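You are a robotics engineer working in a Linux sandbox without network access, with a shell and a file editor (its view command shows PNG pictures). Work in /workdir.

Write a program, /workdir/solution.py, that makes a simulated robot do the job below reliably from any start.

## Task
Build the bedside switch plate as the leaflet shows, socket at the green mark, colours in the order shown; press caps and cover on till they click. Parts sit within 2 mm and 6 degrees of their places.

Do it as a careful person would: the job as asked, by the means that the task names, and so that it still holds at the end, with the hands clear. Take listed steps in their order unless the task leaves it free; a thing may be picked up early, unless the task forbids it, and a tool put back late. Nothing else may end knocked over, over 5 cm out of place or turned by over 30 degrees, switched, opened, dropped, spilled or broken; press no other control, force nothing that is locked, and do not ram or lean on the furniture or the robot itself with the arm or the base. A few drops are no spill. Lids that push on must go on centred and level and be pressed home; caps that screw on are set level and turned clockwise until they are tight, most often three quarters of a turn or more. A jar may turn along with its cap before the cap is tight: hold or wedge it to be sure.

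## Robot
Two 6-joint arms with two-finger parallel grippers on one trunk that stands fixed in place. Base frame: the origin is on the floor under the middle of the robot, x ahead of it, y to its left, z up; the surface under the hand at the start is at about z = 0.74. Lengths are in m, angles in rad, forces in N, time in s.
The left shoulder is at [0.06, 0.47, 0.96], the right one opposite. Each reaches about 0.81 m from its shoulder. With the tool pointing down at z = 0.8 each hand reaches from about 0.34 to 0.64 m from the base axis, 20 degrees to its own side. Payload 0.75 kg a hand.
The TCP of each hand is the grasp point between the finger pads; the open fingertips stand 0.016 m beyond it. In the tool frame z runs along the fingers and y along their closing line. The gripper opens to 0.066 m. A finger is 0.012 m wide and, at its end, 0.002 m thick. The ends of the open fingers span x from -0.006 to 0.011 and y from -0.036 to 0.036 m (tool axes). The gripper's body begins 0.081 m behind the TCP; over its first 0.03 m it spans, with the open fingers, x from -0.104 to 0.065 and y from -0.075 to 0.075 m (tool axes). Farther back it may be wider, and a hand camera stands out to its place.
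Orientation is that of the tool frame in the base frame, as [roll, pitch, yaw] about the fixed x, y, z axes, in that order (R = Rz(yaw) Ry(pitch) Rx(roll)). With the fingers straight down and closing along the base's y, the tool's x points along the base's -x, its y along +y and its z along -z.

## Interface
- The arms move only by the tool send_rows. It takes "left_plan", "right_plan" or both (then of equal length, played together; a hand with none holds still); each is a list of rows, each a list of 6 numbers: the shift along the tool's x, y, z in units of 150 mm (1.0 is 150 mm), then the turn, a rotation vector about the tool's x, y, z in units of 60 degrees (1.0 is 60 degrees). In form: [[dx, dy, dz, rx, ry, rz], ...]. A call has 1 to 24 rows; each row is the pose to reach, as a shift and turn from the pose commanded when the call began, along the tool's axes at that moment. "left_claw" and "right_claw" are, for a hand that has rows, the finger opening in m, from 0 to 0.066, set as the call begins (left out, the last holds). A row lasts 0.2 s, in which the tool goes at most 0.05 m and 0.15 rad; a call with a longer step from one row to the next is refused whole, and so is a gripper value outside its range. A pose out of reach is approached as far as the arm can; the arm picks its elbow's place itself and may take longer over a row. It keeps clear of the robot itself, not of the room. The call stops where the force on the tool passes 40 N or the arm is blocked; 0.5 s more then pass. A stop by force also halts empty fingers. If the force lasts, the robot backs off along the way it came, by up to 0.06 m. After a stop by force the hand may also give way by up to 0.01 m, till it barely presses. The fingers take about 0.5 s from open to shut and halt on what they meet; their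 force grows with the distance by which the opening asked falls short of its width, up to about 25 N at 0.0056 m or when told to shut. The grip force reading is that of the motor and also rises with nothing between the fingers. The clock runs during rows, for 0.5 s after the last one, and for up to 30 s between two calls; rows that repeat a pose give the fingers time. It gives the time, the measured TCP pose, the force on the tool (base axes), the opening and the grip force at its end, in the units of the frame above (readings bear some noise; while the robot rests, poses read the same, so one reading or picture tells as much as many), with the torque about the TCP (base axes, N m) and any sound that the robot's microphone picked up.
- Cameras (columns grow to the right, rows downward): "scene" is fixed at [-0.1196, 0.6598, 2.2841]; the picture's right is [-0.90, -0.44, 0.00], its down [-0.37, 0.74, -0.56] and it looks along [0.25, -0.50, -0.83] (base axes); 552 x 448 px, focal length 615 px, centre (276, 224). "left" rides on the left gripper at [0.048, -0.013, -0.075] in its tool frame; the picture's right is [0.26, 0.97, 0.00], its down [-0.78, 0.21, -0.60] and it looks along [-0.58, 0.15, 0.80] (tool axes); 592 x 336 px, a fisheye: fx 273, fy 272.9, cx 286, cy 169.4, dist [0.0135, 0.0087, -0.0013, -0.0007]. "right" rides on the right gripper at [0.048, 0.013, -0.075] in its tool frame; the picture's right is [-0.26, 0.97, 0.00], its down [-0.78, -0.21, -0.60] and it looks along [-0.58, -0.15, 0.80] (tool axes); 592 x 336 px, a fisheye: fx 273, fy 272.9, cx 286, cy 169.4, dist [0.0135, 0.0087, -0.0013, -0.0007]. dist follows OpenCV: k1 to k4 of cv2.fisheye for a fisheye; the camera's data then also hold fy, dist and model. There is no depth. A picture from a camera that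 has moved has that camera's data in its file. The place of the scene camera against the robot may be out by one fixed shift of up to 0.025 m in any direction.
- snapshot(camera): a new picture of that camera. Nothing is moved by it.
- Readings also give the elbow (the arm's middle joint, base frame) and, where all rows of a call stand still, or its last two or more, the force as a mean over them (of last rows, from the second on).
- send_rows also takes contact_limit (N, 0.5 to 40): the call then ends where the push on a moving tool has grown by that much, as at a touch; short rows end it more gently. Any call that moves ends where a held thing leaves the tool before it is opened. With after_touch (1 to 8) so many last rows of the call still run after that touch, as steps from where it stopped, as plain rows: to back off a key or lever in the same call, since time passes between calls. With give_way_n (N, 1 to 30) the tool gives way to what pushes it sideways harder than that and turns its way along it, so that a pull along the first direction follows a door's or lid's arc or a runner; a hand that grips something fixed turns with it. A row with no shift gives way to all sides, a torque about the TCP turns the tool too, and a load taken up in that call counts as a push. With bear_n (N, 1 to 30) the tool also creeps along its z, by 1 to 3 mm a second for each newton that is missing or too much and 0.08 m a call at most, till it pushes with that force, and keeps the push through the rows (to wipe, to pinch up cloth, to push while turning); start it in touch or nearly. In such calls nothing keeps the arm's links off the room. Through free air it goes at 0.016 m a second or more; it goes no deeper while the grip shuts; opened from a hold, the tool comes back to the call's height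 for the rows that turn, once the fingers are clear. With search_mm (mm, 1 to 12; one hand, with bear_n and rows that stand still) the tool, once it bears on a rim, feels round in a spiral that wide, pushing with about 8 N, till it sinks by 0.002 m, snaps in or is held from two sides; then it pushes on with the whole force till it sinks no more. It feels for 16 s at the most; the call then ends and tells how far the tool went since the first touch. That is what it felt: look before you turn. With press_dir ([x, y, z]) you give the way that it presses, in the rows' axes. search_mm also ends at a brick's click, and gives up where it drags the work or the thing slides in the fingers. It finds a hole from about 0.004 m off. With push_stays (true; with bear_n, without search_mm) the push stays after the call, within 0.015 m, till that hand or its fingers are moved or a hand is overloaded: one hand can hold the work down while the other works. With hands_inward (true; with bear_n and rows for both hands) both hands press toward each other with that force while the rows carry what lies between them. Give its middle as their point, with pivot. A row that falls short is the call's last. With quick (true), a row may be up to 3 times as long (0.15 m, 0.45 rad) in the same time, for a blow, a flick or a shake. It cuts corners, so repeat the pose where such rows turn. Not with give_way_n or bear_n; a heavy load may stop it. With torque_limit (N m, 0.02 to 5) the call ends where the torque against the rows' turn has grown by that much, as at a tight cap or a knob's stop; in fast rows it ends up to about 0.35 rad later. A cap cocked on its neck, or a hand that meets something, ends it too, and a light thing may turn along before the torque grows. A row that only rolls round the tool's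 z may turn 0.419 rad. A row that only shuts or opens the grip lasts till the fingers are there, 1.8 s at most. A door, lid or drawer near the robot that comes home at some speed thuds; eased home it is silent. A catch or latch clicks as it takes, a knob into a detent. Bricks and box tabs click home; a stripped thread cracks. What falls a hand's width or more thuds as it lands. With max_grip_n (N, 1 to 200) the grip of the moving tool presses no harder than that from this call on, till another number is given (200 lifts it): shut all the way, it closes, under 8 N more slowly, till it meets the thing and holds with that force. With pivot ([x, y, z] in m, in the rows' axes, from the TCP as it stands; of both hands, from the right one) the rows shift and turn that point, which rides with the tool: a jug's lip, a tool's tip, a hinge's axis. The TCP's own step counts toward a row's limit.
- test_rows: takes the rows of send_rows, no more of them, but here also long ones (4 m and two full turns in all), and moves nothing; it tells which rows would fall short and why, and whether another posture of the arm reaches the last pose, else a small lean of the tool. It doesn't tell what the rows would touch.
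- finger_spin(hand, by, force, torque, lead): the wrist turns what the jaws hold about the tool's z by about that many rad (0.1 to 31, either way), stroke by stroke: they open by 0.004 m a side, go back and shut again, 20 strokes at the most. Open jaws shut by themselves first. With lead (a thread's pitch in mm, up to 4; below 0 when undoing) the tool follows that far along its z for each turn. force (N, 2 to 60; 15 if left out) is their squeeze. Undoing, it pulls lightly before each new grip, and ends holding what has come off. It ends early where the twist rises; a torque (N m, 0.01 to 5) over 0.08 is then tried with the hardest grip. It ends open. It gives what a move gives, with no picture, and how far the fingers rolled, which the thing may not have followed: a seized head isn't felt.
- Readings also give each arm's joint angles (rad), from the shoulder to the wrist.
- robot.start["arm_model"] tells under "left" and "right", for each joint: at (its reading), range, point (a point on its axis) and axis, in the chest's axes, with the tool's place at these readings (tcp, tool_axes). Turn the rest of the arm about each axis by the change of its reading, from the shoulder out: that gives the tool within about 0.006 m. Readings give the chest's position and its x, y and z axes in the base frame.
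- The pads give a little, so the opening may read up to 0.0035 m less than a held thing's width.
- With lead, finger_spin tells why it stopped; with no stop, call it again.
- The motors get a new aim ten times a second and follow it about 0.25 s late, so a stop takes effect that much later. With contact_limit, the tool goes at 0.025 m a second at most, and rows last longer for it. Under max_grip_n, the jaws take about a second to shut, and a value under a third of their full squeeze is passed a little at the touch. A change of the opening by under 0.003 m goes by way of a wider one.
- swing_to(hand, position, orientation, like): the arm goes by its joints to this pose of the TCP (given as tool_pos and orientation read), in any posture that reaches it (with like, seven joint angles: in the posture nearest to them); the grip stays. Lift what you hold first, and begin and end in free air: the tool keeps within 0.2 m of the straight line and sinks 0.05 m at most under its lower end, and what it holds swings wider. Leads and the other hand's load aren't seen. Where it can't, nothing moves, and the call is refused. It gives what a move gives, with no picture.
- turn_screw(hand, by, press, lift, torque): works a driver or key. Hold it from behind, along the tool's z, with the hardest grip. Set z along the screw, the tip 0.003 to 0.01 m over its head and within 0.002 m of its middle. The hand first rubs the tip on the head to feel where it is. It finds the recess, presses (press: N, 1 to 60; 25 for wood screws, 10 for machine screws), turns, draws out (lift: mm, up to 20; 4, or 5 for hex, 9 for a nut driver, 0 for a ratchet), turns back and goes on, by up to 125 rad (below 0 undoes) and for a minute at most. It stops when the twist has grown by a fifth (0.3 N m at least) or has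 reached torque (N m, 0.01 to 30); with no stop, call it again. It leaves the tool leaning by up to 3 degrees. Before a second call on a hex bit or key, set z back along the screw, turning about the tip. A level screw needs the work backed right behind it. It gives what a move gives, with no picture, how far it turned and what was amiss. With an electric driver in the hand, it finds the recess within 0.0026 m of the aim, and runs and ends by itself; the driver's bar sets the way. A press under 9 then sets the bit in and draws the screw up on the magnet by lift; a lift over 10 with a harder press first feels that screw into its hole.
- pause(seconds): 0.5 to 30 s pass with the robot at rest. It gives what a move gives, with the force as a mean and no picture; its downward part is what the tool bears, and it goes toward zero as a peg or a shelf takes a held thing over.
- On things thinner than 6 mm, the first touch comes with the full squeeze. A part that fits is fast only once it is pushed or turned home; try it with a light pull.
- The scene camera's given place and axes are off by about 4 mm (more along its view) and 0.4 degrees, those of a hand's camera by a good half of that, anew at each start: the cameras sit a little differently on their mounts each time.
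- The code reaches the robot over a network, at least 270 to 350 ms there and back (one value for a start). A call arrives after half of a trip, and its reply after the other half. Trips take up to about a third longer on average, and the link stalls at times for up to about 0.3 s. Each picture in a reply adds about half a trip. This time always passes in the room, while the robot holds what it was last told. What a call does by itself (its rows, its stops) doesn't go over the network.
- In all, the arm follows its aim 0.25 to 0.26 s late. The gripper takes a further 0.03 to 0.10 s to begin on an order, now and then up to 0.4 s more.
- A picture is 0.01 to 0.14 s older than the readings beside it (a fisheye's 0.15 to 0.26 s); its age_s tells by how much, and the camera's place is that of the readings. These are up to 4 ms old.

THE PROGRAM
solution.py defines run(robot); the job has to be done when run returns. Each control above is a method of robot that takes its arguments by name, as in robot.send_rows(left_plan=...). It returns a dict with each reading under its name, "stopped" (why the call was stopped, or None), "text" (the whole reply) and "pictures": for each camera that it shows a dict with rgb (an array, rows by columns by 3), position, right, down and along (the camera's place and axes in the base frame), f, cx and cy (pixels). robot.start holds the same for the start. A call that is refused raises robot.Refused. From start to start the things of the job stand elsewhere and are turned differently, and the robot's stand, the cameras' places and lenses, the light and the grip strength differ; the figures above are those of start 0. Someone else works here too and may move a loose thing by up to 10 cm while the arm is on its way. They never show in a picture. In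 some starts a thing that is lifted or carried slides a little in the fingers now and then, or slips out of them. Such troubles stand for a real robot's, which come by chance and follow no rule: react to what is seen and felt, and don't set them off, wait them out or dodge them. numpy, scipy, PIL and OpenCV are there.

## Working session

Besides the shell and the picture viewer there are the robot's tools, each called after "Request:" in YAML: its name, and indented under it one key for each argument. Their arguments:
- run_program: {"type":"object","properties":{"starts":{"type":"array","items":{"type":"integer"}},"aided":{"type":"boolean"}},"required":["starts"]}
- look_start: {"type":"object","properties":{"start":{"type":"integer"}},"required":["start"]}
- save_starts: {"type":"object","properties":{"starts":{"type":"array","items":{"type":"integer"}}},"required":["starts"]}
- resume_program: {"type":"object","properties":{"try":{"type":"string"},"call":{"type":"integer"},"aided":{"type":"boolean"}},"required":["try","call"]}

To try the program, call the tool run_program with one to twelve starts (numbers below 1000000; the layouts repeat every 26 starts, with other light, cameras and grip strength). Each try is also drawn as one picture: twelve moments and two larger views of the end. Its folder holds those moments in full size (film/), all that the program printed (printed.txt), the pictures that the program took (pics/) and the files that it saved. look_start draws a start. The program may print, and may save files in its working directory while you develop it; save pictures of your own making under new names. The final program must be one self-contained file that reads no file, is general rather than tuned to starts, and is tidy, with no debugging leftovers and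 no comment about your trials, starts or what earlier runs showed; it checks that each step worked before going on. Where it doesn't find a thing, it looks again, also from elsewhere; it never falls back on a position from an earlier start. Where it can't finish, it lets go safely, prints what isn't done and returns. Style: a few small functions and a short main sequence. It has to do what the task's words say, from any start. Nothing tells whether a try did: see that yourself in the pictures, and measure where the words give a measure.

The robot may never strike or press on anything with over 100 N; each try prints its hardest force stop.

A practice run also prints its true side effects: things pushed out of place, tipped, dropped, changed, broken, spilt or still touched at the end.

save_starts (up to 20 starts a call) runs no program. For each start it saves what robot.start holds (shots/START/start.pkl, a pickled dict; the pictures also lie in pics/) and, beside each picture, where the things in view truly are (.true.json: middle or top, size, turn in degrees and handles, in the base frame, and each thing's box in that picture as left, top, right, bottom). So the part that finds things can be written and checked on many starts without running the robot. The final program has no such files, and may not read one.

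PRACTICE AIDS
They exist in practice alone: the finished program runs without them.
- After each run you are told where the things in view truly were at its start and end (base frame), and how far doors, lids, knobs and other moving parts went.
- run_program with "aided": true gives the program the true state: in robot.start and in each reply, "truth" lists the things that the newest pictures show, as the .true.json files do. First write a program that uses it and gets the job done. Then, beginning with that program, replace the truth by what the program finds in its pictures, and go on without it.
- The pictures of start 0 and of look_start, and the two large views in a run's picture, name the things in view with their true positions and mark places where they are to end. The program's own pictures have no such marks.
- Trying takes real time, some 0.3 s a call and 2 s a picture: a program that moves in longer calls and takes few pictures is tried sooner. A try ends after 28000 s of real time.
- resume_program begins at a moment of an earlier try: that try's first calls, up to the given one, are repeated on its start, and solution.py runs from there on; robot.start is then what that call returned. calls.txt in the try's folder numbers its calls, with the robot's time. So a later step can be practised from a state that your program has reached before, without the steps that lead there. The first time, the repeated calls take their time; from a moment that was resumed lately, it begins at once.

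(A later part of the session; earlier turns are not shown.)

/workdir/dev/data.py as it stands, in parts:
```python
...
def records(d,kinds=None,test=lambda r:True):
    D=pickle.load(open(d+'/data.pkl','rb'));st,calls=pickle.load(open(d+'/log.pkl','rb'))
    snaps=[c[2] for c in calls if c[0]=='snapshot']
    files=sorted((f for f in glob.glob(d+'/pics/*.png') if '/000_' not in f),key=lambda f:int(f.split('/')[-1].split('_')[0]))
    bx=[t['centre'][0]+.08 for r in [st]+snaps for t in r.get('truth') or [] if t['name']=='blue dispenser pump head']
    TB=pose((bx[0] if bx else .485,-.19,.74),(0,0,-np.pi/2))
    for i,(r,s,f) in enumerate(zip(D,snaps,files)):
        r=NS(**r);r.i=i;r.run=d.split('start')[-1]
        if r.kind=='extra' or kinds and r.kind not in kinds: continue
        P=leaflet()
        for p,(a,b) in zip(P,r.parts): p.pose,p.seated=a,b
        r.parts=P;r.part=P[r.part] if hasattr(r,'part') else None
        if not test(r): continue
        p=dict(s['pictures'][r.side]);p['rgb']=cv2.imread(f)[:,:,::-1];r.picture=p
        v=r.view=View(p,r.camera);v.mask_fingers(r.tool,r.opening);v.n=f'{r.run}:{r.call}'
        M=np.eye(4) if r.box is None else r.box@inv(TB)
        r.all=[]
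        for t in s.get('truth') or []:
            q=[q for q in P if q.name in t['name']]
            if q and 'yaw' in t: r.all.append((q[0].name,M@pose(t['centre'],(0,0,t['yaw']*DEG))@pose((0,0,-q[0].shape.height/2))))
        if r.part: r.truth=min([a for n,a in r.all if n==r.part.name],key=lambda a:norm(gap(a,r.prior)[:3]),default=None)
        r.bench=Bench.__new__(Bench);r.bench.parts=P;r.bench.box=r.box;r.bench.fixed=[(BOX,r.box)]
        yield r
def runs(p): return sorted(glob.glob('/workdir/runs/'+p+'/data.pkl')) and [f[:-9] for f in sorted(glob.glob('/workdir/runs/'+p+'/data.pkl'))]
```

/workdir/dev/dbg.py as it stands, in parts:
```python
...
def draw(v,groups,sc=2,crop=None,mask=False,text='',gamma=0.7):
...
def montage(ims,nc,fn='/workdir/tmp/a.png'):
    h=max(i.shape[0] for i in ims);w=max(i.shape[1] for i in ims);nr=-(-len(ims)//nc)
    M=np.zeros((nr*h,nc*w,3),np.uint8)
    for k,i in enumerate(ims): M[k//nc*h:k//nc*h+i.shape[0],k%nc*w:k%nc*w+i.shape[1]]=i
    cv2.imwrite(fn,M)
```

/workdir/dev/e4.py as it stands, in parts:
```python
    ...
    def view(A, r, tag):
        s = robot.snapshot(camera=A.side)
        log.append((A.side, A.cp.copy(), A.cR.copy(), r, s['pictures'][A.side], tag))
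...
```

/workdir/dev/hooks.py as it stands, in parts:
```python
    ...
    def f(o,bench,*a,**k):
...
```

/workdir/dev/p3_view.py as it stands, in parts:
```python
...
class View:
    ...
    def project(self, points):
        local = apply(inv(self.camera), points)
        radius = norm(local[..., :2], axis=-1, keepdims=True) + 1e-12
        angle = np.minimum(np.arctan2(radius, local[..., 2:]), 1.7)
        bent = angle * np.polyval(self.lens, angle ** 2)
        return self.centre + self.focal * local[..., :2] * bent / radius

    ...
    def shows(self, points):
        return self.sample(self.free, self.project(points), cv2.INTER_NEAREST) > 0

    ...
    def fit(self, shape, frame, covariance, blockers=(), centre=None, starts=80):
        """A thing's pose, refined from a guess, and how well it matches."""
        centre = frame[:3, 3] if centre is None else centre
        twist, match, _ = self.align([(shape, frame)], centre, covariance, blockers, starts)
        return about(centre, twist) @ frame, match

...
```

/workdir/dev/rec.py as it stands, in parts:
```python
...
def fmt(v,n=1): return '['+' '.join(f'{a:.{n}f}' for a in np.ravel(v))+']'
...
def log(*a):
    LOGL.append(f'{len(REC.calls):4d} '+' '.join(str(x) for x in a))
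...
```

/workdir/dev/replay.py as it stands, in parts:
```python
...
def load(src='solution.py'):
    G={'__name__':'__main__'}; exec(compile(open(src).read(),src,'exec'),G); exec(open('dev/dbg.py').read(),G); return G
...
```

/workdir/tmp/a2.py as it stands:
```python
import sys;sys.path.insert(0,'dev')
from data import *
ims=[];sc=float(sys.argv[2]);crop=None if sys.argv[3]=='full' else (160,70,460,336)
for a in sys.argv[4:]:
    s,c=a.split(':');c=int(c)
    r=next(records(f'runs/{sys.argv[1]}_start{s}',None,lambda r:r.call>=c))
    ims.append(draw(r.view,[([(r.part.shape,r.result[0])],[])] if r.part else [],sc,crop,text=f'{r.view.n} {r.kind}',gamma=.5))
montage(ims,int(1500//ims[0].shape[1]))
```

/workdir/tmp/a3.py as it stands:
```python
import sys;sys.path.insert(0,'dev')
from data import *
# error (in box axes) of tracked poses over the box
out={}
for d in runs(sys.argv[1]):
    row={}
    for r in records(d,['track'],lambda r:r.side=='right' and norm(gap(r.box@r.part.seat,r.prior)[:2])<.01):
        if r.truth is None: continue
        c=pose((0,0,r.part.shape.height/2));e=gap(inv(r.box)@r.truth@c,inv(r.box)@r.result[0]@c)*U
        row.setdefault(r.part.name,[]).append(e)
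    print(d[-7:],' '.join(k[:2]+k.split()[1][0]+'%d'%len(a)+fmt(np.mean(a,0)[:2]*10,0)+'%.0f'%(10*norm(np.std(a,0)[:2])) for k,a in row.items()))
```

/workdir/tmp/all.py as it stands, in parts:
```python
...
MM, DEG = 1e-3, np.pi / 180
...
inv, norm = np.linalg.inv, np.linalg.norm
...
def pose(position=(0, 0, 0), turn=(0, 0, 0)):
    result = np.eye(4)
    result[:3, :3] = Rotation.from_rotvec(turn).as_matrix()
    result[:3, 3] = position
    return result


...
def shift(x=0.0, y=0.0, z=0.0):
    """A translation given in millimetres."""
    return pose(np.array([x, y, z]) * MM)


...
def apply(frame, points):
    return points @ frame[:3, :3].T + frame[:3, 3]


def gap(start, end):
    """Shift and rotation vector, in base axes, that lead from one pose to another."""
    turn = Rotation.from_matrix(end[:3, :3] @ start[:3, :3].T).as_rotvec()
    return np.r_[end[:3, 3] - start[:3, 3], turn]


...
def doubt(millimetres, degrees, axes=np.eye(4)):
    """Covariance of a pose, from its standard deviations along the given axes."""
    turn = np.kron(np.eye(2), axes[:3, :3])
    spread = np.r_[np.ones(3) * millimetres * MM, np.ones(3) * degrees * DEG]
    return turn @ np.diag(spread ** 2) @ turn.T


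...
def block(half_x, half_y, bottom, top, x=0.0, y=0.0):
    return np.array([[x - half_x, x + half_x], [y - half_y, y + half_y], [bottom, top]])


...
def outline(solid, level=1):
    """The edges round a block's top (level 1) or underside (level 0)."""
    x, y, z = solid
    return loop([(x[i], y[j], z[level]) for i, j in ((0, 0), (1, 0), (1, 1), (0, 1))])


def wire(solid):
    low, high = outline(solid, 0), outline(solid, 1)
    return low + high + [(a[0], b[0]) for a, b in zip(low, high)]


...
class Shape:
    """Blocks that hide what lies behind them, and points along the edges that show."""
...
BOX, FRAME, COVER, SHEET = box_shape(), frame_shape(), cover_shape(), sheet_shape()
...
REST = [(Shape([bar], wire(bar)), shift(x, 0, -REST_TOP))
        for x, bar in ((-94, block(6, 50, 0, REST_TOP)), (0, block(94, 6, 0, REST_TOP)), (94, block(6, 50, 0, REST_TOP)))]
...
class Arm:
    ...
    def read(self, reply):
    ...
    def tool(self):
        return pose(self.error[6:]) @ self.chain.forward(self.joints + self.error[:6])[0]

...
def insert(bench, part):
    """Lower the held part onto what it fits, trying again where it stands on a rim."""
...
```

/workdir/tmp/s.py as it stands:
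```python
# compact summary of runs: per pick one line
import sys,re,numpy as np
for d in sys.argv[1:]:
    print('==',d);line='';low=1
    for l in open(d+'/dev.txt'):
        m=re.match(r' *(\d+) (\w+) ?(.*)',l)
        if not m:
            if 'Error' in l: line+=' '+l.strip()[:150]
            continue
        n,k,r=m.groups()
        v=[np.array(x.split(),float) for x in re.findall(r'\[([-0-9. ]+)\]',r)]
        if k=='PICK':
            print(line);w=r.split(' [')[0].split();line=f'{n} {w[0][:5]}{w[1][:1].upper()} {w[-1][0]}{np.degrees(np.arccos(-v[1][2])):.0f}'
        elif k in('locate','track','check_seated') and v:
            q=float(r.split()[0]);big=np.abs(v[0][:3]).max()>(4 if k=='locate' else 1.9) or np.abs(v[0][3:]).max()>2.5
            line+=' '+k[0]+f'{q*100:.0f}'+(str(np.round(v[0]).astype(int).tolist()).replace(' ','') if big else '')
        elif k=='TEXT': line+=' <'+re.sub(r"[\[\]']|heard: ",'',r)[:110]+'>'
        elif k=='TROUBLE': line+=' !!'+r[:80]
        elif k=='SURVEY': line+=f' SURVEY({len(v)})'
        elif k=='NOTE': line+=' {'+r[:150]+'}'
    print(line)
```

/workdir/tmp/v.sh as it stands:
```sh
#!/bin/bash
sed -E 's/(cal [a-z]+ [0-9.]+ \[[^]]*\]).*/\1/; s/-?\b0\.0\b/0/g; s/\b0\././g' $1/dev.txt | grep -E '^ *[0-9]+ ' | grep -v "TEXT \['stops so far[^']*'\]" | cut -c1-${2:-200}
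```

```bash
cd /workdir && tmp/v.sh runs/016_start66 130 | grep -v ' cal ' | awk '$1>=63 && $1<=75' | head -20; echo; tmp/v.sh runs/016_start62 130 | grep -v ' cal ' | awk '($1>=196 && $1<=222) || ($1>=500 && $1<=506)' | head -50; python3 tmp/a3.py '016*'
```

```text
  63 locate .82 [0 .5 .1 -.1 .1 0]
  64 move r [321.7 -45.7 768.4] miss [1.0 2.5 2.1 .4 .1 .1] F [-8 -12 4] o55.0
  66 move r [323.2 -42.4 782.6] miss [-.7 -.5 -8.6 -.6 .5 0] F [-1 -2 -8] o45.1
  67 track .79 [.2 .4 .4 -.1 -.5 0]
  68 move r [494.1 -207.3 848.3] miss [.7 -.6 .5 -.3 .2 .1] F [-14 -7 0] o45.1
  69 track .81 [-.2 .3 -4.7 .4 .4 0]
  70 TEXT ['stopped in row 6 (right hand): the held thing left the tool; the commanded pose is now the measured one']
  70 TROUBLE the right arm stopped: stopped in row 6 (right hand): the held thing left the tool; the commanded pose is now the mea
  74 NOTE recover

 196 move r [375.0 80.8 785.1] miss [0 .6 .4 .1 0 .2] F [-13 -24 4] o38.9
 198 move r [374.8 82.3 797.7] miss [-.2 -.3 -4.2 -.3 .2 0] F [-0 -1 -8] o28.8
 199 track .76 [-2.5 -.4 -.2 .2 -.3 0]
 200 move r [481.5 -201.6 866.5] miss [1.0 -.8 2.2 .1 -.2 .2] F [4 2 6] o28.8
 201 track .78 [.5 0 .2 .2 .4 .2]
 202 move r [481.7 -200.8 854.3] miss [.5 -.7 -.4 .1 0 0] F [3 1 5] o28.8
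 203 track .77 [0 -.5 .5 -.9 .5 .3]
 204 move r [481.5 -200.5 845.9] miss [0 -.1 -.3 0 -.1 -.1] F [4 1 5] o28.8
 205 track .75 [.1 .2 -.2 .4 -.3 .1]
 206 move r [481.7 -200.6 835.6] miss [1.0 .2 5.3 .2 -.1 -.1] F [3 2 13] o28.8
 207 move r [481.7 -200.6 854.1] miss [.7 0 3.1 .4 -.5 .1] F [-2 -1 -7] o28.8
 208 track .77 [-.5 0 -.2 .2 -.2 -.1]
 209 move r [481.8 -201.3 846.2] miss [1.1 -.4 -.4 .1 -.1 .1] F [-8 -4 3] o28.8
 210 track .80 [.3 .4 .4 -.3 .4 0]
 211 move r [481.2 -200.6 835.3] miss [.8 .5 5.8 .1 -.2 .1] F [2 1 13] o28.8
 212 move r [480.8 -200.6 853.8] miss [-.3 -.1 1.4 -.1 -.1 -.1] F [-3 -1 -8] o28.8
 213 track .78 [-.3 -.1 -.3 .1 0 .1]
 214 move r [481.0 -200.9 846.1] miss [.6 -.8 1.1 -.3 -.4 0] F [3 3 5] o28.8
 215 track .77 [.5 -.1 0 .1 -.2 .1]
 216 move r [481.2 -200.6 835.6] miss [1.0 -.5 5.2 .3 0 -.3] F [2 2 15] o28.8
 217 move r [482.1 -200.9 854.1] miss [-.5 .6 .2 -.2 0 .2] F [-2 -1 -9] o28.8
 218 track .78 [-.4 -.1 .4 -.3 .2 0]
 219 move r [481.9 -201.1 845.7] miss [1.0 0 -.2 -.2 .2 -.1] F [2 3 5] o28.8
 220 track .79 [.2 -.1 -.2 0 .1 0]
 221 move r [482.0 -200.8 835.4] miss [2.8 .9 6.7 .3 -.7 0] F [8 2 15] o28.8
 222 move r [481.5 -199.8 853.9] miss [.8 .3 .7 .1 -.6 .1] F [1 1 -8] o28.8
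 500 move r [257.5 -328.3 773.2] miss [.4 .1 .3 -.1 -.1 .3] F [4 2 7] o31.0
 502 move r [257.6 -328.2 785.2] miss [1.7 1.8 2.3 .4 -.4 0] F [-2 -0 -12] o21.0
 503 track .87 [-.2 -.5 .1 -.2 -.1 -.3]
 504 TEXT ['stopped in row 15 (right hand): the held thing left the tool; the commanded pose is now the measured one']
 504 TROUBLE the right arm stopped: stopped in row 15 (right hand): the held thing left the tool; the commanded pose is now the me
start55 grf3[4 1]4 som3[3 -1]3 swm19[-6 -9]5 lam5[2 -10]6 sof5[-1 -8]4 rer3[-2 -9]2 blr6[-6 -11]7 whr3[1 -11]3 blr14[-10 -7]9 orl3[-4 -11]4 cop3[-28 -4]4
start56 grf3[5 8]2 som3[3 -3]3 swm15[-2 -8]7 lam3[4 -8]2 sof3[-3 0]3 rer3[-8 -6]1 blr6[-6 -8]5 whr3[-6 -7]3 blr3[-5 -9]4 orl7[-2 -10]6 cop3[-17 -6]5
start58 grf3[3 -1]5 som3[7 1]3 swm21[3 -4]7 lam3[-1 4]2 sof3[-1 6]4 rer7[5 -9]6
start61 grf7[8 1]3 som5[4 -2]6 swm17[-0 2]8 lam3[6 -9]5 sof3[4 0]4 rer6[5 -13]6 blr5[13 -10]3 whr5[-5 -1]6
start62 grf3[5 3]4 som3[10 -8]4 swm31[5 -9]8 lam3[2 -6]4 sof3[-2 -1]6 rer5[12 -6]3 blr6[1 -4]6 whr3[11 -3]5 blr3[5 -5]4 orl3[7 -11]4
start66 grf1[19 3]0
start67 grf3[-1 4]2 som3[-0 1]3 swm17[3 -6]9 lam3[-5 10]1 sof3[-4 2]3 rer3[-5 -0]4 blr6[-12 -2]9 whr3[-16 2]4 blr3[-9 -1]5 orl3[-5 -8]7 cop5[-24 -11]5
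start71 grf3[-0 -0]3 som3[11 -7]4 swm15[-4 -5]7 lam5[-6 -11]4 sof3[-3 -8]4 rer3[-2 -8]5 blr8[-9 -6]4 whr3[-8 -10]3 blr3[-2 -7]2 orl3[-1 -8]11 cop3[-20 -5]3
```

```bash
cd /workdir && cat > tmp/t3.py <<'E'
import sys;sys.path.insert(0,'dev')
import data
from data import *
class V:
    def __init__(s,*a):pass
    def mask_fingers(s,*a):pass
data.View=V;data.cv2=NS(imread=lambda f:np.zeros((1,1,3)))
for d in sum([runs(p) for p in sys.argv[1:]],[]):
    out='';prev=None
    for r in records(d,('track','locate')):
        if r.kind!='track' or r.truth is None: prev=None;continue
        c=np.array([0,0,r.part.shape.height/2]);p=apply(inv(r.tool)@r.truth,c)*1e3
        e=gap(inv(r.tool)@r.prior@pose(c),inv(r.tool)@r.result[0]@pose(c))*U
        if prev is not None and ((abs((p-prev)[2])>1.9 and abs(e[2])>1.5) or r.part.plate and norm(e[3:])>1.5): out+=f' {r.call}{r.part.name[:3]}{fmt(p-prev,0)}{fmt(e,0)}'
        prev=p
    print(d.split('/')[-1],out)
E
python3 tmp/t3.py '012*' '013*' '014*' '015*' '016*' | sed 's/-0\b/0/g' | cut -c1-260 | awk 'NF>1{print;next}{n++}END{print n" runs without"}'
```

```text
013_start2  333lam[-1 -1 3][0 0 5 0 1 0]
013_start5  93soc[-2 1 2][0 0 4 1 -3 0] 119swi[0 0 4][1 0 3 0 0 0] 502cov[0 1 -1][2 0 -1 1 1 0] 507cov[-1 0 -1][0 0 -1 0 2 0]
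013_start7  218swi[0 0 4][0 0 2 0 1 0] 239swi[2 0 12][3 0 2 -1 -3 0] 313soc[0 0 6][1 0 4 0 2 0]
013_start9  73soc[0 3 -5][-2 1 2 1 0 1]
014_start37  234swi[1 1 2][1 1 2 0 -1 0] 267swi[-1 2 2][0 0 3 0 0 0] 397blu[1 -1 2][0 0 2 0 1 0]
014_start42  436whi[0 -1 7][0 0 4 0 -1 0]
015_start57  108soc[1 0 2][0 1 2 0 0 0]
015_start64  344swi[-1 1 2][0 0 3 0 0 0]
015_start66  91soc[1 1 -3][0 0 2 0 0 0]
015_start67  668cov[0 -1 0][-2 1 0 2 -8 -1]
015_start71  106soc[-2 -1 2][0 0 3 0 -1 0]
016_start56  165swi[0 1 3][1 0 2 0 -1 0]
016_start58  69gri[-1 0 8][0 0 7 0 0 0]
016_start62  374red[0 0 3][0 0 2 0 3 0]
016_start66  69gri[0 3 3][0 0 5 0 0 0]
24 runs without
```

```bash
cd /workdir && python3 - <<'E'
import sys;sys.path.insert(0,'dev')
from data import *
ims=[]
for d in ('runs/016_start56','runs/016_start71'):
    f0=next(records(d,('locate',))).result[0]
    R=[r for r in records(d,('locate','track'),lambda r:90<r.call<300 and norm(gap(r.camera,f0)[:3])<.17)]
    R=sorted(R,key=lambda r:-r.view.shows(apply(f0@REST[1][1],REST[1][0].points)).mean())[:2]
    for r in R:
        out=[]
        for h in (2,4,6,8,10,12):
            b=[block(6,50,0,12,-94),block(6,50,0,12,94),block(88,6,0,h)]
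            s=Shape(b,sum((wire(x) for x in b),[]))
            out.append('%d:%.2f'%(h,r.view.fit(s,f0@shift(z=-12),doubt(2,.5))[1]))
        print(r.view.n,out);ims.append(draw(r.view,[],1.25,None,text=r.view.n,gamma=.8))
montage(ims,2)
E
```

```text
56:128 ['2:0.65', '4:0.87', '6:0.60', '8:0.66', '10:0.60', '12:0.65']
56:224 ['2:0.60', '4:0.83', '6:0.60', '8:0.75', '10:0.58', '12:0.58']
71:202 ['2:0.62', '4:0.82', '6:0.56', '8:0.67', '10:0.57', '12:0.56']
71:165 ['2:0.52', '4:0.69', '6:0.62', '8:0.56', '10:0.59', '12:0.56']
```

View /workdir/tmp/a.png

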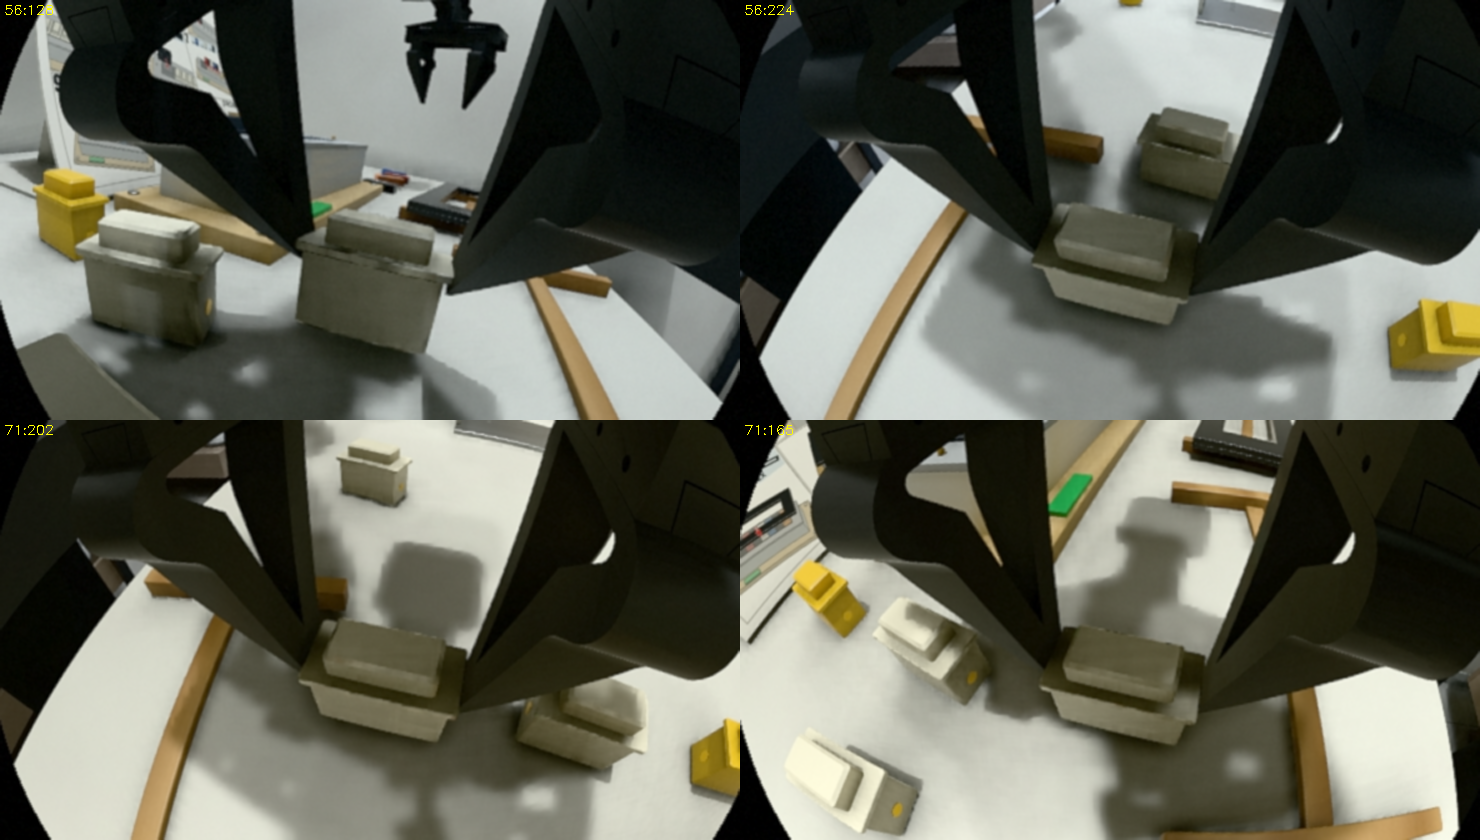

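```bash
cd /workdir && python3 - <<'E'
import sys;sys.path.insert(0,'dev')
from data import *
ims=[]
for d,c0 in (('runs/016_start62',505),('runs/016_start66',71)):
    R=list(records(d,None,lambda r:c0<r.call<c0+110))
    R=sorted(R,key=lambda r:norm(r.view.project(apply(r.box,np.array([[0,0,.06]])))-(296,120))+300*norm(gap(r.camera,r.box)[:3]))[:2]
    for r in R:
        x,y=r.view.project(apply(r.box,np.array([[0,0,.06]])))[0].astype(int);x=np.clip(x,150,442);y=np.clip(y,100,236)
        ims.append(draw(r.view,[],2.5,(x-150,y-100,x+150,y+100),text=r.view.n,gamma=.5))
for d in ('runs/016_start56',):
    for r in records(d,('locate',),lambda r:r.part.shape is COVER):
        ims.append(draw(r.view,[],2.5,(170,10,470,210),text=r.view.n,gamma=.4))
montage(ims,2)
E
```

```text
(no output)
```

View /workdir/tmp/a.png

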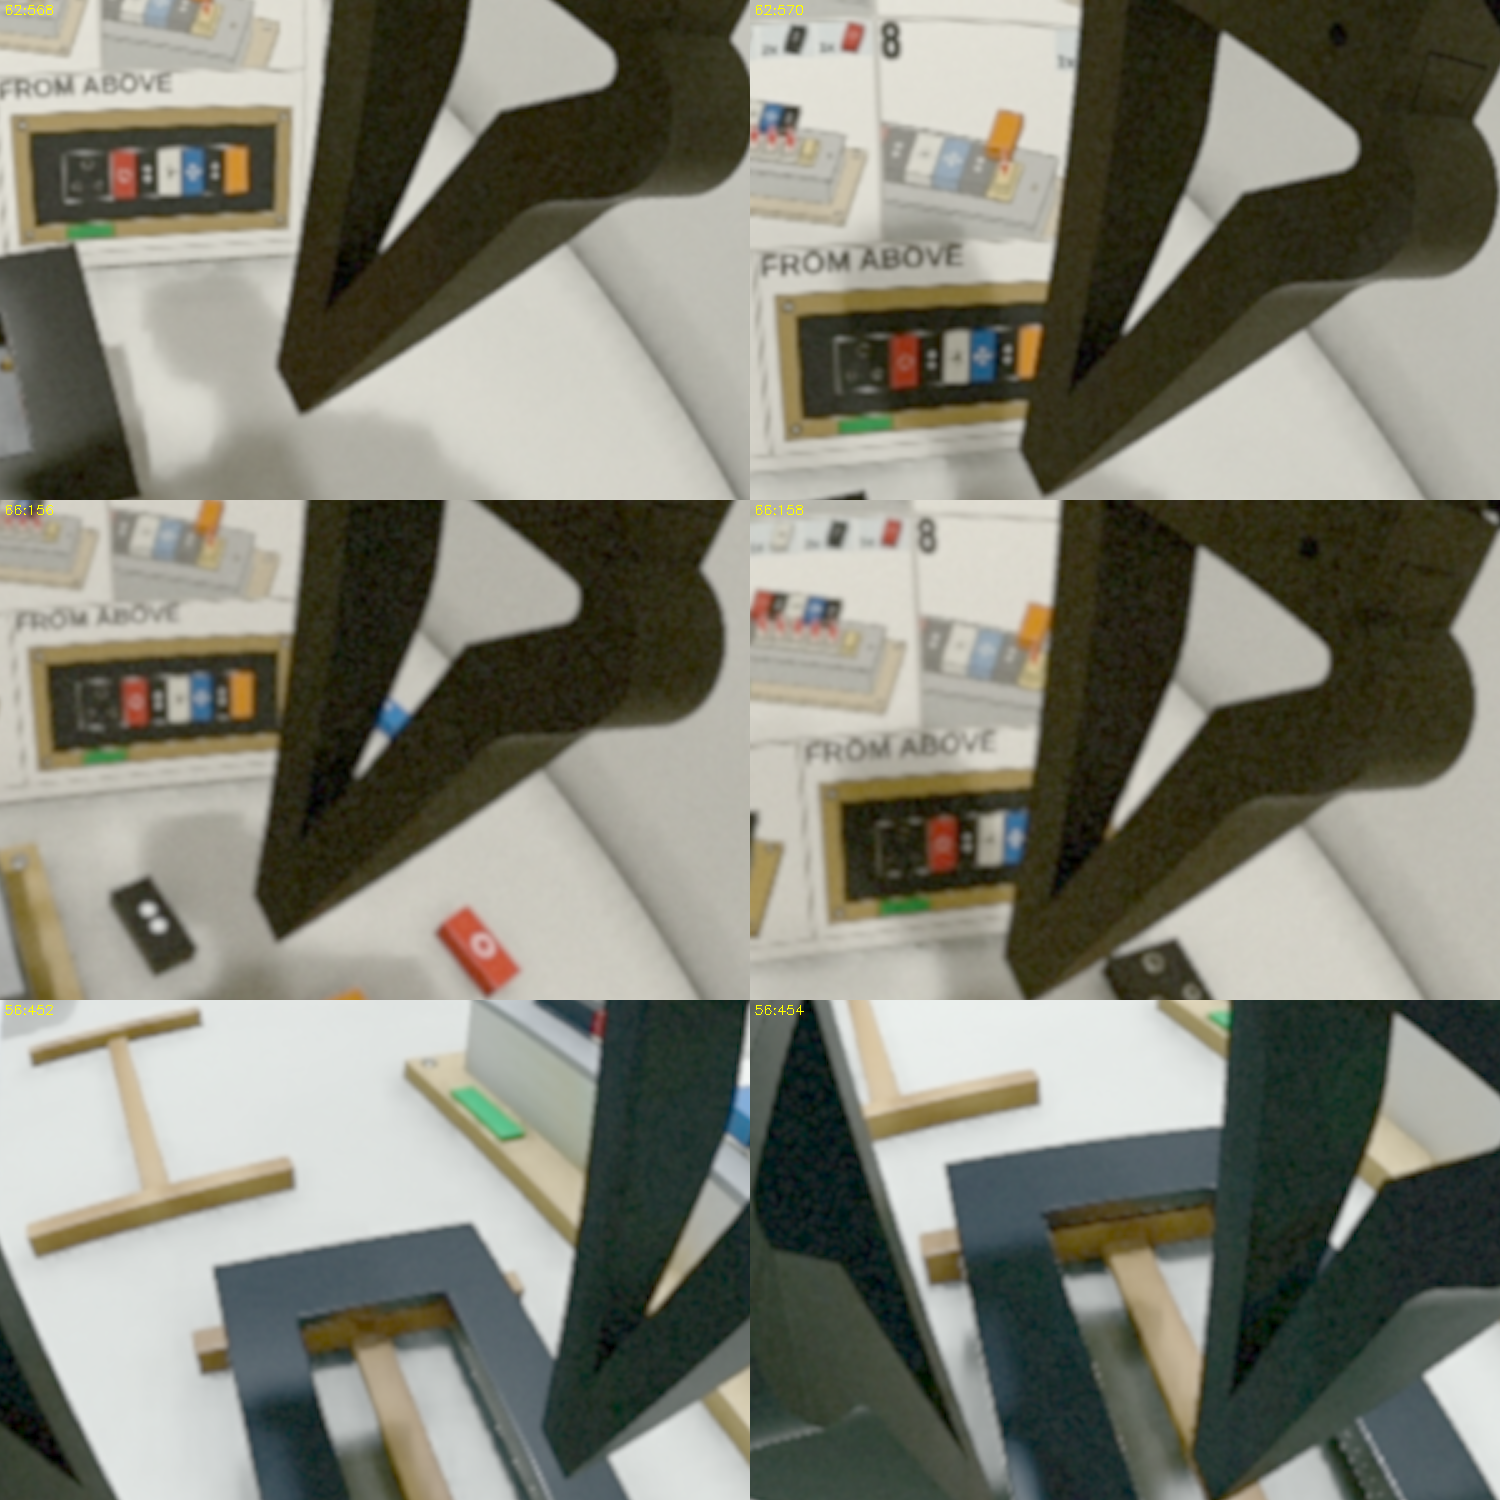

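```bash
cd /workdir && python3 - <<'E'
import sys;sys.path.insert(0,'dev')
from data import *
ims=[]
def g(im,box,s=1,gam=.4):
    im=im[box[1]:box[3],box[0]:box[2]];im=(255*(im/255.)**gam).astype(np.uint8);return cv2.resize(im,(500,375),interpolation=cv2.INTER_CUBIC)
for d in ('runs/016_start56','runs/016_start71','runs/016_start55'):
    r=next(records(d,('track',),lambda r:r.part.shape is COVER))
    ims.append(draw(r.view,[([(COVER,r.result[0])],[])],5,(250,15,350,90),text=r.view.n,gamma=.4))
for d in ('runs/016_start56','runs/016_start71','runs/016_start55'):
    r=next(records(d,('track',),lambda r:r.part.shape is COVER))
    ims.append(draw(r.view,[([(COVER,r.result[0])],[])],3.125,(410,160,570,280),text=r.view.n,gamma=.4))
for d in ('runs/016_start62','runs/016_start66'):
    fs=sorted(glob.glob(d+'/pics/*.png'),key=lambda f:int(f.split('/')[-1].split('_')[0]));i=[k for k,f in enumerate(fs) if 'scene' in f][1]
    ims.append(g(cv2.imread(fs[i-1]),(80,0,528,336),gam=.5))
print([i.shape for i in ims])
montage(ims,3)
E
```

```text
[(375, 500, 3), (375, 500, 3), (375, 500, 3), (375, 500, 3), (375, 500, 3), (375, 500, 3), (375, 500, 3), (375, 500, 3)]
```

View /workdir/tmp/a.png

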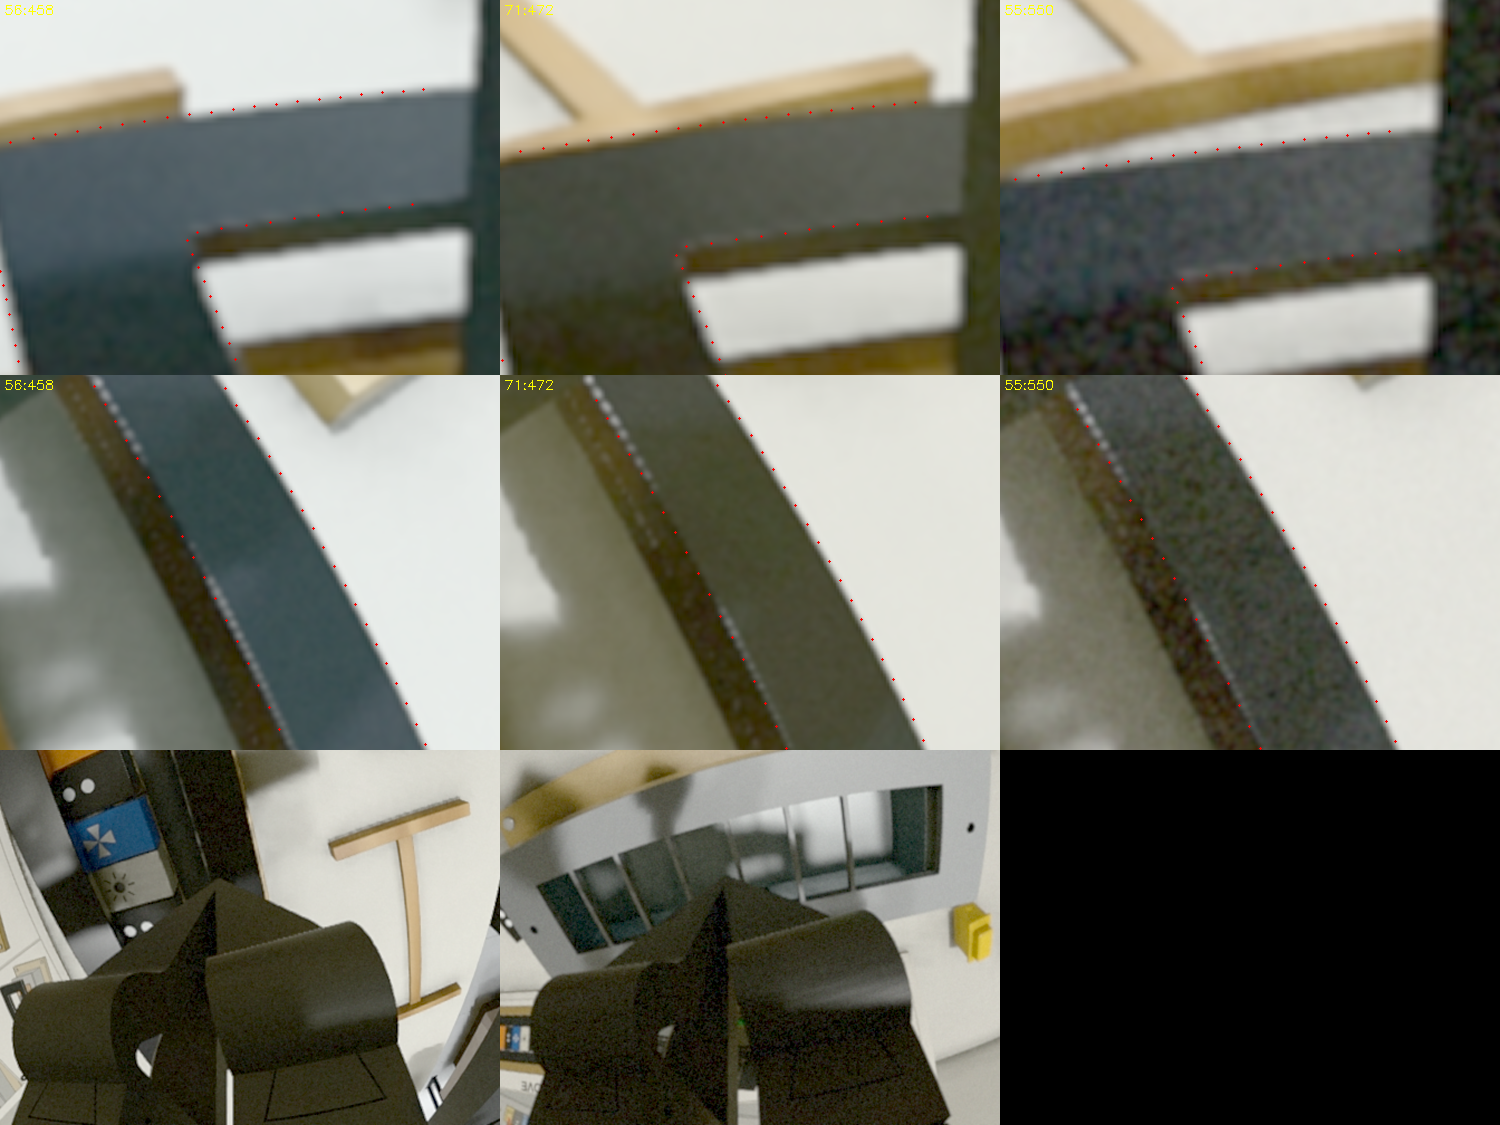

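```bash
cd /workdir && cat > tmp/t4.py <<'E'
import sys;sys.path.insert(0,'dev')
from data import *
R=[r for d in runs('016*')+runs('014_start3*')+runs('015_start57') for r in records(d,('track','locate'),lambda r:r.part.shape is COVER)]
print(len(R))
def mk(h=None,wx=89.7,wy=23.3,ox=120,oy=44.9,lx=0,ly=0):
    L=outline(block(ox,oy,0,10))+outline(block(wx,wy,0,10))+(outline(block(wx+lx,wy+ly,0,h)) if h is not None else [])
    b=h or 0
    return Shape([block(119,10,b,10,0,y) for y in(-34.2,34.2)]+[block(14,44,b,10,x) for x in(-105,105)],L,3.)
def sc(s): return np.mean([r.view.fit(s,r.result[0],doubt(1,.5),starts=20)[1] for r in R[::2]])
print(None,'%.3f'%sc(mk()),[(h,'%.3f'%sc(mk(h))) for h in (0,1,2,3,3.5,4,4.5,5,6)])
best=dict(h=4,wx=89.7,wy=23.3,ox=120,oy=44.9,lx=0,ly=0)
for it in range(2):
  for k,ds in dict(h=(-.5,0,.5),wx=(-1,-.5,0,.5,1),wy=(-.4,-.2,0,.2),oy=(-.4,-.2,0,.2),lx=(-1,-.5,0,.5,1)).items():
    v=[sc(mk(**{**best,k:best[k]+d})) for d in ds];best[k]+=ds[np.argmax(v)];print(k,round(best[k],2),fmt(v,3),end=' ')
print()
for s in (mk(),mk(**best)):
    E=[]
    for r in R:
        if r.truth is not None and r.kind=='track' and norm(gap(r.box,r.prior)[:2])<.01:
            f,m=r.view.fit(s,r.result[0],doubt(1,.5));E.append((gap(inv(r.box)@r.truth,inv(r.box)@f)*U)[[0,1,2,5]])
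    print(len(E),fmt(np.mean(E,0),2),fmt(np.std(E,0),2))
E
python3 tmp/t4.py
```

```text
61
None 0.841 [(0, '0.742'), (1, '0.790'), (2, '0.748'), (3, '0.723'), (3.5, '0.721'), (4, '0.733'), (4.5, '0.754'), (5, '0.746'), (6, '0.692')]
h 4.5 [0.721 0.733 0.754] wx 90.2 [0.728 0.743 0.754 0.760 0.756] wy 23.5 [0.673 0.713 0.760 0.806] oy 44.7 [0.788 0.807 0.806 0.788] lx 0.5 [0.783 0.794 0.807 0.811 0.805] h 4.0 [0.813 0.811 0.799] wx 90.7 [0.784 0.801 0.813 0.814 0.803] wy 23.5 [0.716 0.775 0.814 0.785] oy 44.7 [0.772 0.800 0.814 0.810] lx 0.5 [0.788 0.802 0.814 0.813 0.813] 
31 [-1.22 -0.49 -0.12 -0.10] [1.21 0.40 0.64 0.21]
31 [-0.25 -0.62 0.06 -0.06] [0.76 0.38 0.51 0.20]
```

```bash
cd /workdir && cat > tmp/t4.py <<'E'
import sys;sys.path.insert(0,'dev')
from data import *
R=[r for d in runs('016*')+runs('014_start*')+runs('015_start57') for r in records(d,('track','locate'),lambda r:r.part.shape is COVER)]
def mk(h=4,wx=90.4,wy=23.5,ox=120,oy=44.7,lx=.5,ly=1,hs=0):
    L=outline(block(ox,oy,0,10))+outline(block(wx,wy,0,10))+outline(block(wx+lx,wy,0,h))[1::2]+outline(block(wx,wy+ly,0,hs))[::2]
    return Shape([block(119,10.4,4,10,0,y) for y in(-34.2,34.2)]+[block(119,9,hs,10,0,y) for y in(-35,35)]+[block(13.5,44,h,10,x) for x in(-105.5,105.5)],L,3.)
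def sc(s): return np.mean([r.view.fit(s,r.result[0],doubt(1,.5),starts=20)[1] for r in R[::2]])
best=dict(h=4,wx=90.4,wy=23.5,ox=120,oy=44.7,lx=.5,ly=1,hs=0)
for it in range(2):
  for k,ds in dict(ly=(-.6,-.3,0,.3,.6),hs=(-.5,0,.5),wx=(-.5,0,.5),ox=(-.5,0,.5),wy=(-.1,0,.1),oy=(-.1,0,.1),lx=(-.5,0,.5)).items():
    v=[sc(mk(**{**best,k:best[k]+d})) for d in ds];best[k]+=ds[np.argmax(v)];print(k,round(best[k],2),fmt(v,3),end=' ')
print()
for s in (COVER,mk(**best),mk(**{**best,'wx':90,'lx':0,'ox':119.7})):
    E=[]
    for r in R:
        if r.truth is not None and r.kind=='track' and norm(gap(r.box,r.prior)[:2])<.01:
            f,m=r.view.fit(s,r.result[0],doubt(1,.5));E.append(np.r_[(gap(inv(r.box)@r.truth,inv(r.box)@f)*U)[[0,1,2,5]],m])
    print(len(E),fmt(np.mean(E,0),2),fmt(np.std(E,0),2))
E
python3 tmp/t4.py; python3 - <<'E'
import json,glob
for f in glob.glob('/workdir/shots/0/pics/*scene*.true.json'):
    d=json.load(open(f));d=d if isinstance(d,list) else d.get('things',d)
    print([t for t in d if 'cover' in t['name']])
E
python3 tmp/s.py runs/01[3-6]* | grep coverP | grep -c .;python3 tmp/s.py runs/01[3-6]* | grep coverP | grep -E '(t[0-9]+.*){5}' | cut -c1-100
```

```text
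ly 0.4 [0.847 0.846 0.826 0.801 0.787] hs 0 [0.826 0.847 0.845] wx 90.4 [0.840 0.847 0.847] ox 119.5 [0.849 0.847 0.838] wy 23.5 [0.840 0.849 0.844] oy 44.7 [0.846 0.849 0.848] lx 1.0 [0.838 0.849 0.852] ly 0.4 [0.813 0.835 0.852 0.851 0.830] hs 0 [0.831 0.852 0.850] wx 89.9 [0.857 0.852 0.840] ox 119.5 [0.854 0.857 0.850] wy 23.5 [0.849 0.857 0.849] oy 44.7 [0.852 0.857 0.856] lx 1.0 [0.849 0.857 0.854] 
47 [-1.34 -0.41 -0.13 -0.08 0.82] [1.11 0.43 0.56 0.23 0.03]
47 [-0.78 -0.52 0.09 -0.03 0.85] [0.83 0.43 0.46 0.22 0.04]
47 [-1.12 -0.51 0.03 -0.04 0.82] [0.83 0.43 0.46 0.22 0.04]
[{'name': 'cover plate', 'centre': [0.324, -0.332, 0.757], 'size': [0.24, 0.09, 0.01], 'yaw': -92.0, 'tilt': 0, 'foot_top_z': [0.752, 0.762], 'box': [281, 171, 326, 241]}]
29
485 coverP r0 l80 l80 t80 t80 t78 t75 t78 t79 t80 t78 <snap> c72
526 coverP r0 l89 l87 t88 t83 t82 t84 t84 t83 <snap> {p cov 1}
470 coverP r0 <stops so far: 1, the hardest at 40 N> l85 <stops so far: 1, the hardest at 40 N> l87 
462 coverP r0 l88 l87 t84 t82 t85 t84 t82 t83 {p cov 0} <snap> {p cov 1}
```

```bash
cd /workdir && python3 - <<'E'
import pickle
for run,name,cs in ((58,'red',range(364,394)),(61,'red',range(367,384)),(55,'blue r',range(441,472)),(62,'cover',range(503,509)),(66,'grid',range(66,75))):
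    st,calls=pickle.load(open(f'/workdir/runs/016_start{run}/log.pkl','rb'))
    print(run,' '.join(f"{i}:{t.get('tilt')}{[round(1e3*x) for x in t['centre']]}".replace(', ',',') for i in cs if calls[i-1][0]=='snapshot' for t in calls[i-1][2].get('truth') or [] if name in t['name']))
E
tmp/v.sh runs/016_start55 110 | grep -v ' cal ' | awk '$1>=442 && $1<=472' | head -40
```

```text
58 365:0[434,-560,760] 367:0[488,-154,837] 369:0[485,-157,822] 371:0[487,-156,818] 374:0[486,-155,818] 376:1[486,-156,817] 379:2[486,-156,821] 381:6[485,-157,817] 387:5[486,-156,806] 388:5[486,-156,806] 389:5[486,-156,806] 393:5[434,-563,773]
61 369:1[451,-563,763] 371:9[484,-159,836] 373:9[487,-156,823] 375:9[486,-157,815] 381:9[487,-156,806] 382:9[487,-156,806] 383:9[487,-156,806]
55 443:0[515,-572,756] 445:0[535,-222,834] 447:4[536,-223,823] 449:5[538,-222,815] 452:5[535,-224,821] 454:5[537,-224,821] 457:7[535,-225,820] 459:7[537,-224,818] 462:8[535,-226,821] 464:9[535,-225,816] 467:9[534,-224,821] 469:7[532,-225,814]
62 503:1[303,-337,771] 506:16[470,-205,812] 507:16[470,-205,812] 508:16[470,-205,812]
66 67:1[308,-31,758] 69:1[485,-190,830] 72:0[485,-184,803] 73:0[485,-184,803] 74:0[485,-184,803]
 442 move r [502.9 -566.5 771.2] miss [.1 .3 -1.9 0 0 -.1] F [14 -1 -9] o42.9
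 443 track .86 [.4 .1 1.1 -.3 .3 .6]
 444 move r [529.7 -215.2 847.9] miss [-.7 .6 -1.0 .2 .4 .2] F [-24 -18 -0] o42.9
 445 track .80 [-.5 -.2 -.5 0 3.3 .7]
 446 move r [530.0 -214.7 836.0] miss [-.2 .2 -1.1 .3 0 -.1] F [-24 -18 0] o42.9
 447 track .87 [-.4 0 -.4 .1 1.0 -.7]
 448 move r [529.9 -214.8 828.3] miss [1.5 1.2 -.7 .2 -.2 0] F [-20 -15 2] o42.9
 449 track .85 [-.2 0 0 0 0 -.1]
 450 move r [529.8 -215.0 817.7] miss [2.1 1.4 7.8 .2 -.7 .4] F [20 17 15] o42.6
 451 move r [529.8 -215.0 836.2] miss [-1.6 -.7 -3.5 -.2 .5 -.1] F [-5 -4 -7] o42.6
 452 track .74 [.2 .1 .4 0 0 .2]
 453 move r [529.7 -214.8 827.9] miss [1.2 .6 4.3 0 -.3 -.1] F [14 10 -2] o42.6
 454 track .79 [-.8 -.1 1.3 -.5 2.3 -.3]
 455 move r [529.7 -215.0 815.7] miss [4.0 2.4 9.9 .6 -1.2 .3] F [-4 -3 10] o42.6
 456 move r [529.3 -215.0 834.2] miss [-.1 .2 -3.0 0 .3 0] F [-3 -2 -7] o42.6
 457 track .81 [.2 .1 -.9 0 .6 .3]
 458 move r [529.2 -214.6 827.0] miss [2.2 1.1 2.5 .6 -.5 .2] F [-4 -4 3] o42.6
 459 track .82 [0 .4 .4 -.3 -.2 .3]
 460 move r [528.8 -214.7 816.1] miss [0 1.7 3.9 -.1 -.5 .4] F [4 4 11] o42.6
 461 move r [529.7 -215.0 834.6] miss [-1.1 -.5 -2.2 0 .1 .1] F [-0 1 -7] o42.6
 462 track .79 [.2 .2 -.5 -.2 1.1 -.3]
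 463 move r [529.4 -214.5 826.9] miss [-.4 .3 .1 -.2 .2 -.2] F [-24 -19 0] o42.6
 464 track .82 [-.2 -.7 -.2 .3 .1 -.1]
 465 move r [530.1 -214.7 816.6] miss [-.5 0 3.9 -.2 -.3 -.2] F [-20 -15 9] o42.6
 466 move r [529.6 -213.7 835.1] miss [-1.0 -.6 -3.0 -.3 .1 .1] F [2 2 -7] o42.6
 467 track .85 [0 .8 -1.6 -.2 -2.6 -.7]
 468 move r [528.7 -214.4 829.0] miss [-2.5 -.5 -3.1 -.5 .2 -.1] F [16 13 -4] o42.6
 469 track .77 [.1 -.2 1.4 -.3 .6 .4]
 470 move r [528.8 -214.2 817.1] miss [1.2 0 2.2 .2 -.3 -.3] F [-17 -13 4] o42.6
 471 move r [530.0 -214.2 810.6] miss [.8 .3 6.9 .1 -.3 .2] F [6 6 12] o42.6
 472 move r [530.0 -214.2 806.6] miss [1.0 .3 10.7 .1 -.3 .2] F [-1 1 15] o42.6
```

```bash
cd /workdir && python3 - <<'E'
import re
s=open('dev/data.py').read()
s=s.replace("        r.all=[]\n","        r.all=[];tl={}\n").replace("/2))))\n","/2))));tl[id(r.all[-1][1])]=t.get('tilt')\n").replace("        r.bench=Bench","        if r.part: r.tilt=tl.get(id(r.truth))\n        r.bench=Bench")
s+='''
def holds(d):
    seqs=[];last=None
    for r in records(d,('track','locate')):
        if r.kind=='track':
            if last!='track': seqs.append([])
            seqs[-1].append(r)
        last=r.kind
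    return seqs
'''
open('dev/data.py','w').write(s)
E
cat > tmp/t5.py <<'E'
import sys;sys.path.insert(0,'dev')
import data
from data import *
class V:
    def __init__(s,*a):pass
    def mask_fingers(s,*a):pass
data.View=V;data.cv2=NS(imread=lambda f:np.zeros((1,1,3)))
S={}
for d in sum([runs(p) for p in sys.argv[1:]],[]):
    for s in holds(d):
        h0=inv(s[0].tool)@s[0].prior;r=s[min(3,len(s)-1)]
        if r.tilt is None: continue
        kin=np.degrees(np.arccos((r.tool@h0)[2,2]));dp=gap(h0,inv(r.tool)@r.result[0])[4]/DEG
        S.setdefault(r.part.name+('' if len(s)>2 else ' moved'),[]).append((r.tilt,abs(kin-r.tilt),dp))
        if abs(kin-r.tilt)>2.6: print(d[-11:],r.call,r.part.name[:6],len(s),'true',[q.tilt for q in s[:5]],'kin',fmt([np.degrees(np.arccos((q.tool@h0)[2,2])) for q in s[:5]],0),'dp%.0f'%dp)
for k,v in S.items(): v=np.array(v);print(k,len(v),'tilt',fmt(np.percentile(v[:,0],[50,90,100]),0),'kin err',fmt(np.percentile(v[:,1],[50,90,100])),'dp %.1f+-%.1f'%(v[:,2].mean(),v[:,2].std()))
E
python3 tmp/t5.py '013*' '014*' '015*' '016*' | head -60; python3 tmp/a2.py 016 1.6 crop 61:369 58:365 55:445
```

```text
/013_start5 97 socket 6 true [1, 1, 1, 1, 3] kin [0 2 4 4 4] dp-4
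015_start67 672 cover  4 true [1, 8, 1, 1] kin [1 1 8 8] dp-8
grid frame 38 tilt [0 1 1] kin err [0.5 0.8 1.0] dp -0.1+-0.2
socket module moved 39 tilt [1 2 7] kin err [0.4 1.3 1.8] dp 0.3+-2.2
socket module 31 tilt [1 2 2] kin err [0.4 0.9 3.0] dp -0.2+-1.6
switch module moved 110 tilt [1 2 3] kin err [0.5 1.0 1.9] dp 0.1+-1.0
switch module 145 tilt [1 1 13] kin err [0.4 0.8 2.1] dp 0.6+-2.6
lamp module moved 26 tilt [1 2 2] kin err [0.4 1.0 1.1] dp -0.3+-0.7
lamp module 26 tilt [1 1 13] kin err [0.4 0.6 0.8] dp 0.5+-1.9
socket face 26 tilt [1 2 3] kin err [0.4 0.9 1.6] dp -0.5+-0.6
red rocker 23 tilt [1 2 9] kin err [0.4 0.6 0.6] dp -0.4+-2.0
black rocker 47 tilt [2 2 2] kin err [0.3 0.6 0.8] dp -1.6+-0.6
white rocker 24 tilt [1 1 2] kin err [0.4 0.7 1.0] dp 0.9+-0.6
cover plate 20 tilt [1 1 1] kin err [0.5 0.9 7.0] dp -0.3+-1.7
blue rocker 24 tilt [1 3 5] kin err [0.3 0.6 0.9] dp -0.1+-1.8
orange lens 19 tilt [1 1 1] kin err [0.4 0.7 0.8] dp 1.0+-0.4
blue rocker moved 2 tilt [2 3 3] kin err [0.5 0.6 0.7] dp -0.0+-0.8
socket face moved 3 tilt [1 1 1] kin err [0.2 0.5 0.5] dp 0.8+-0.2
cover plate moved 2 tilt [1 1 1] kin err [0.6 0.8 0.8] dp 0.1+-0.0
grid frame moved 1 tilt [1 1 1] kin err [0.7 0.7 0.7] dp -0.3+-0.0
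```

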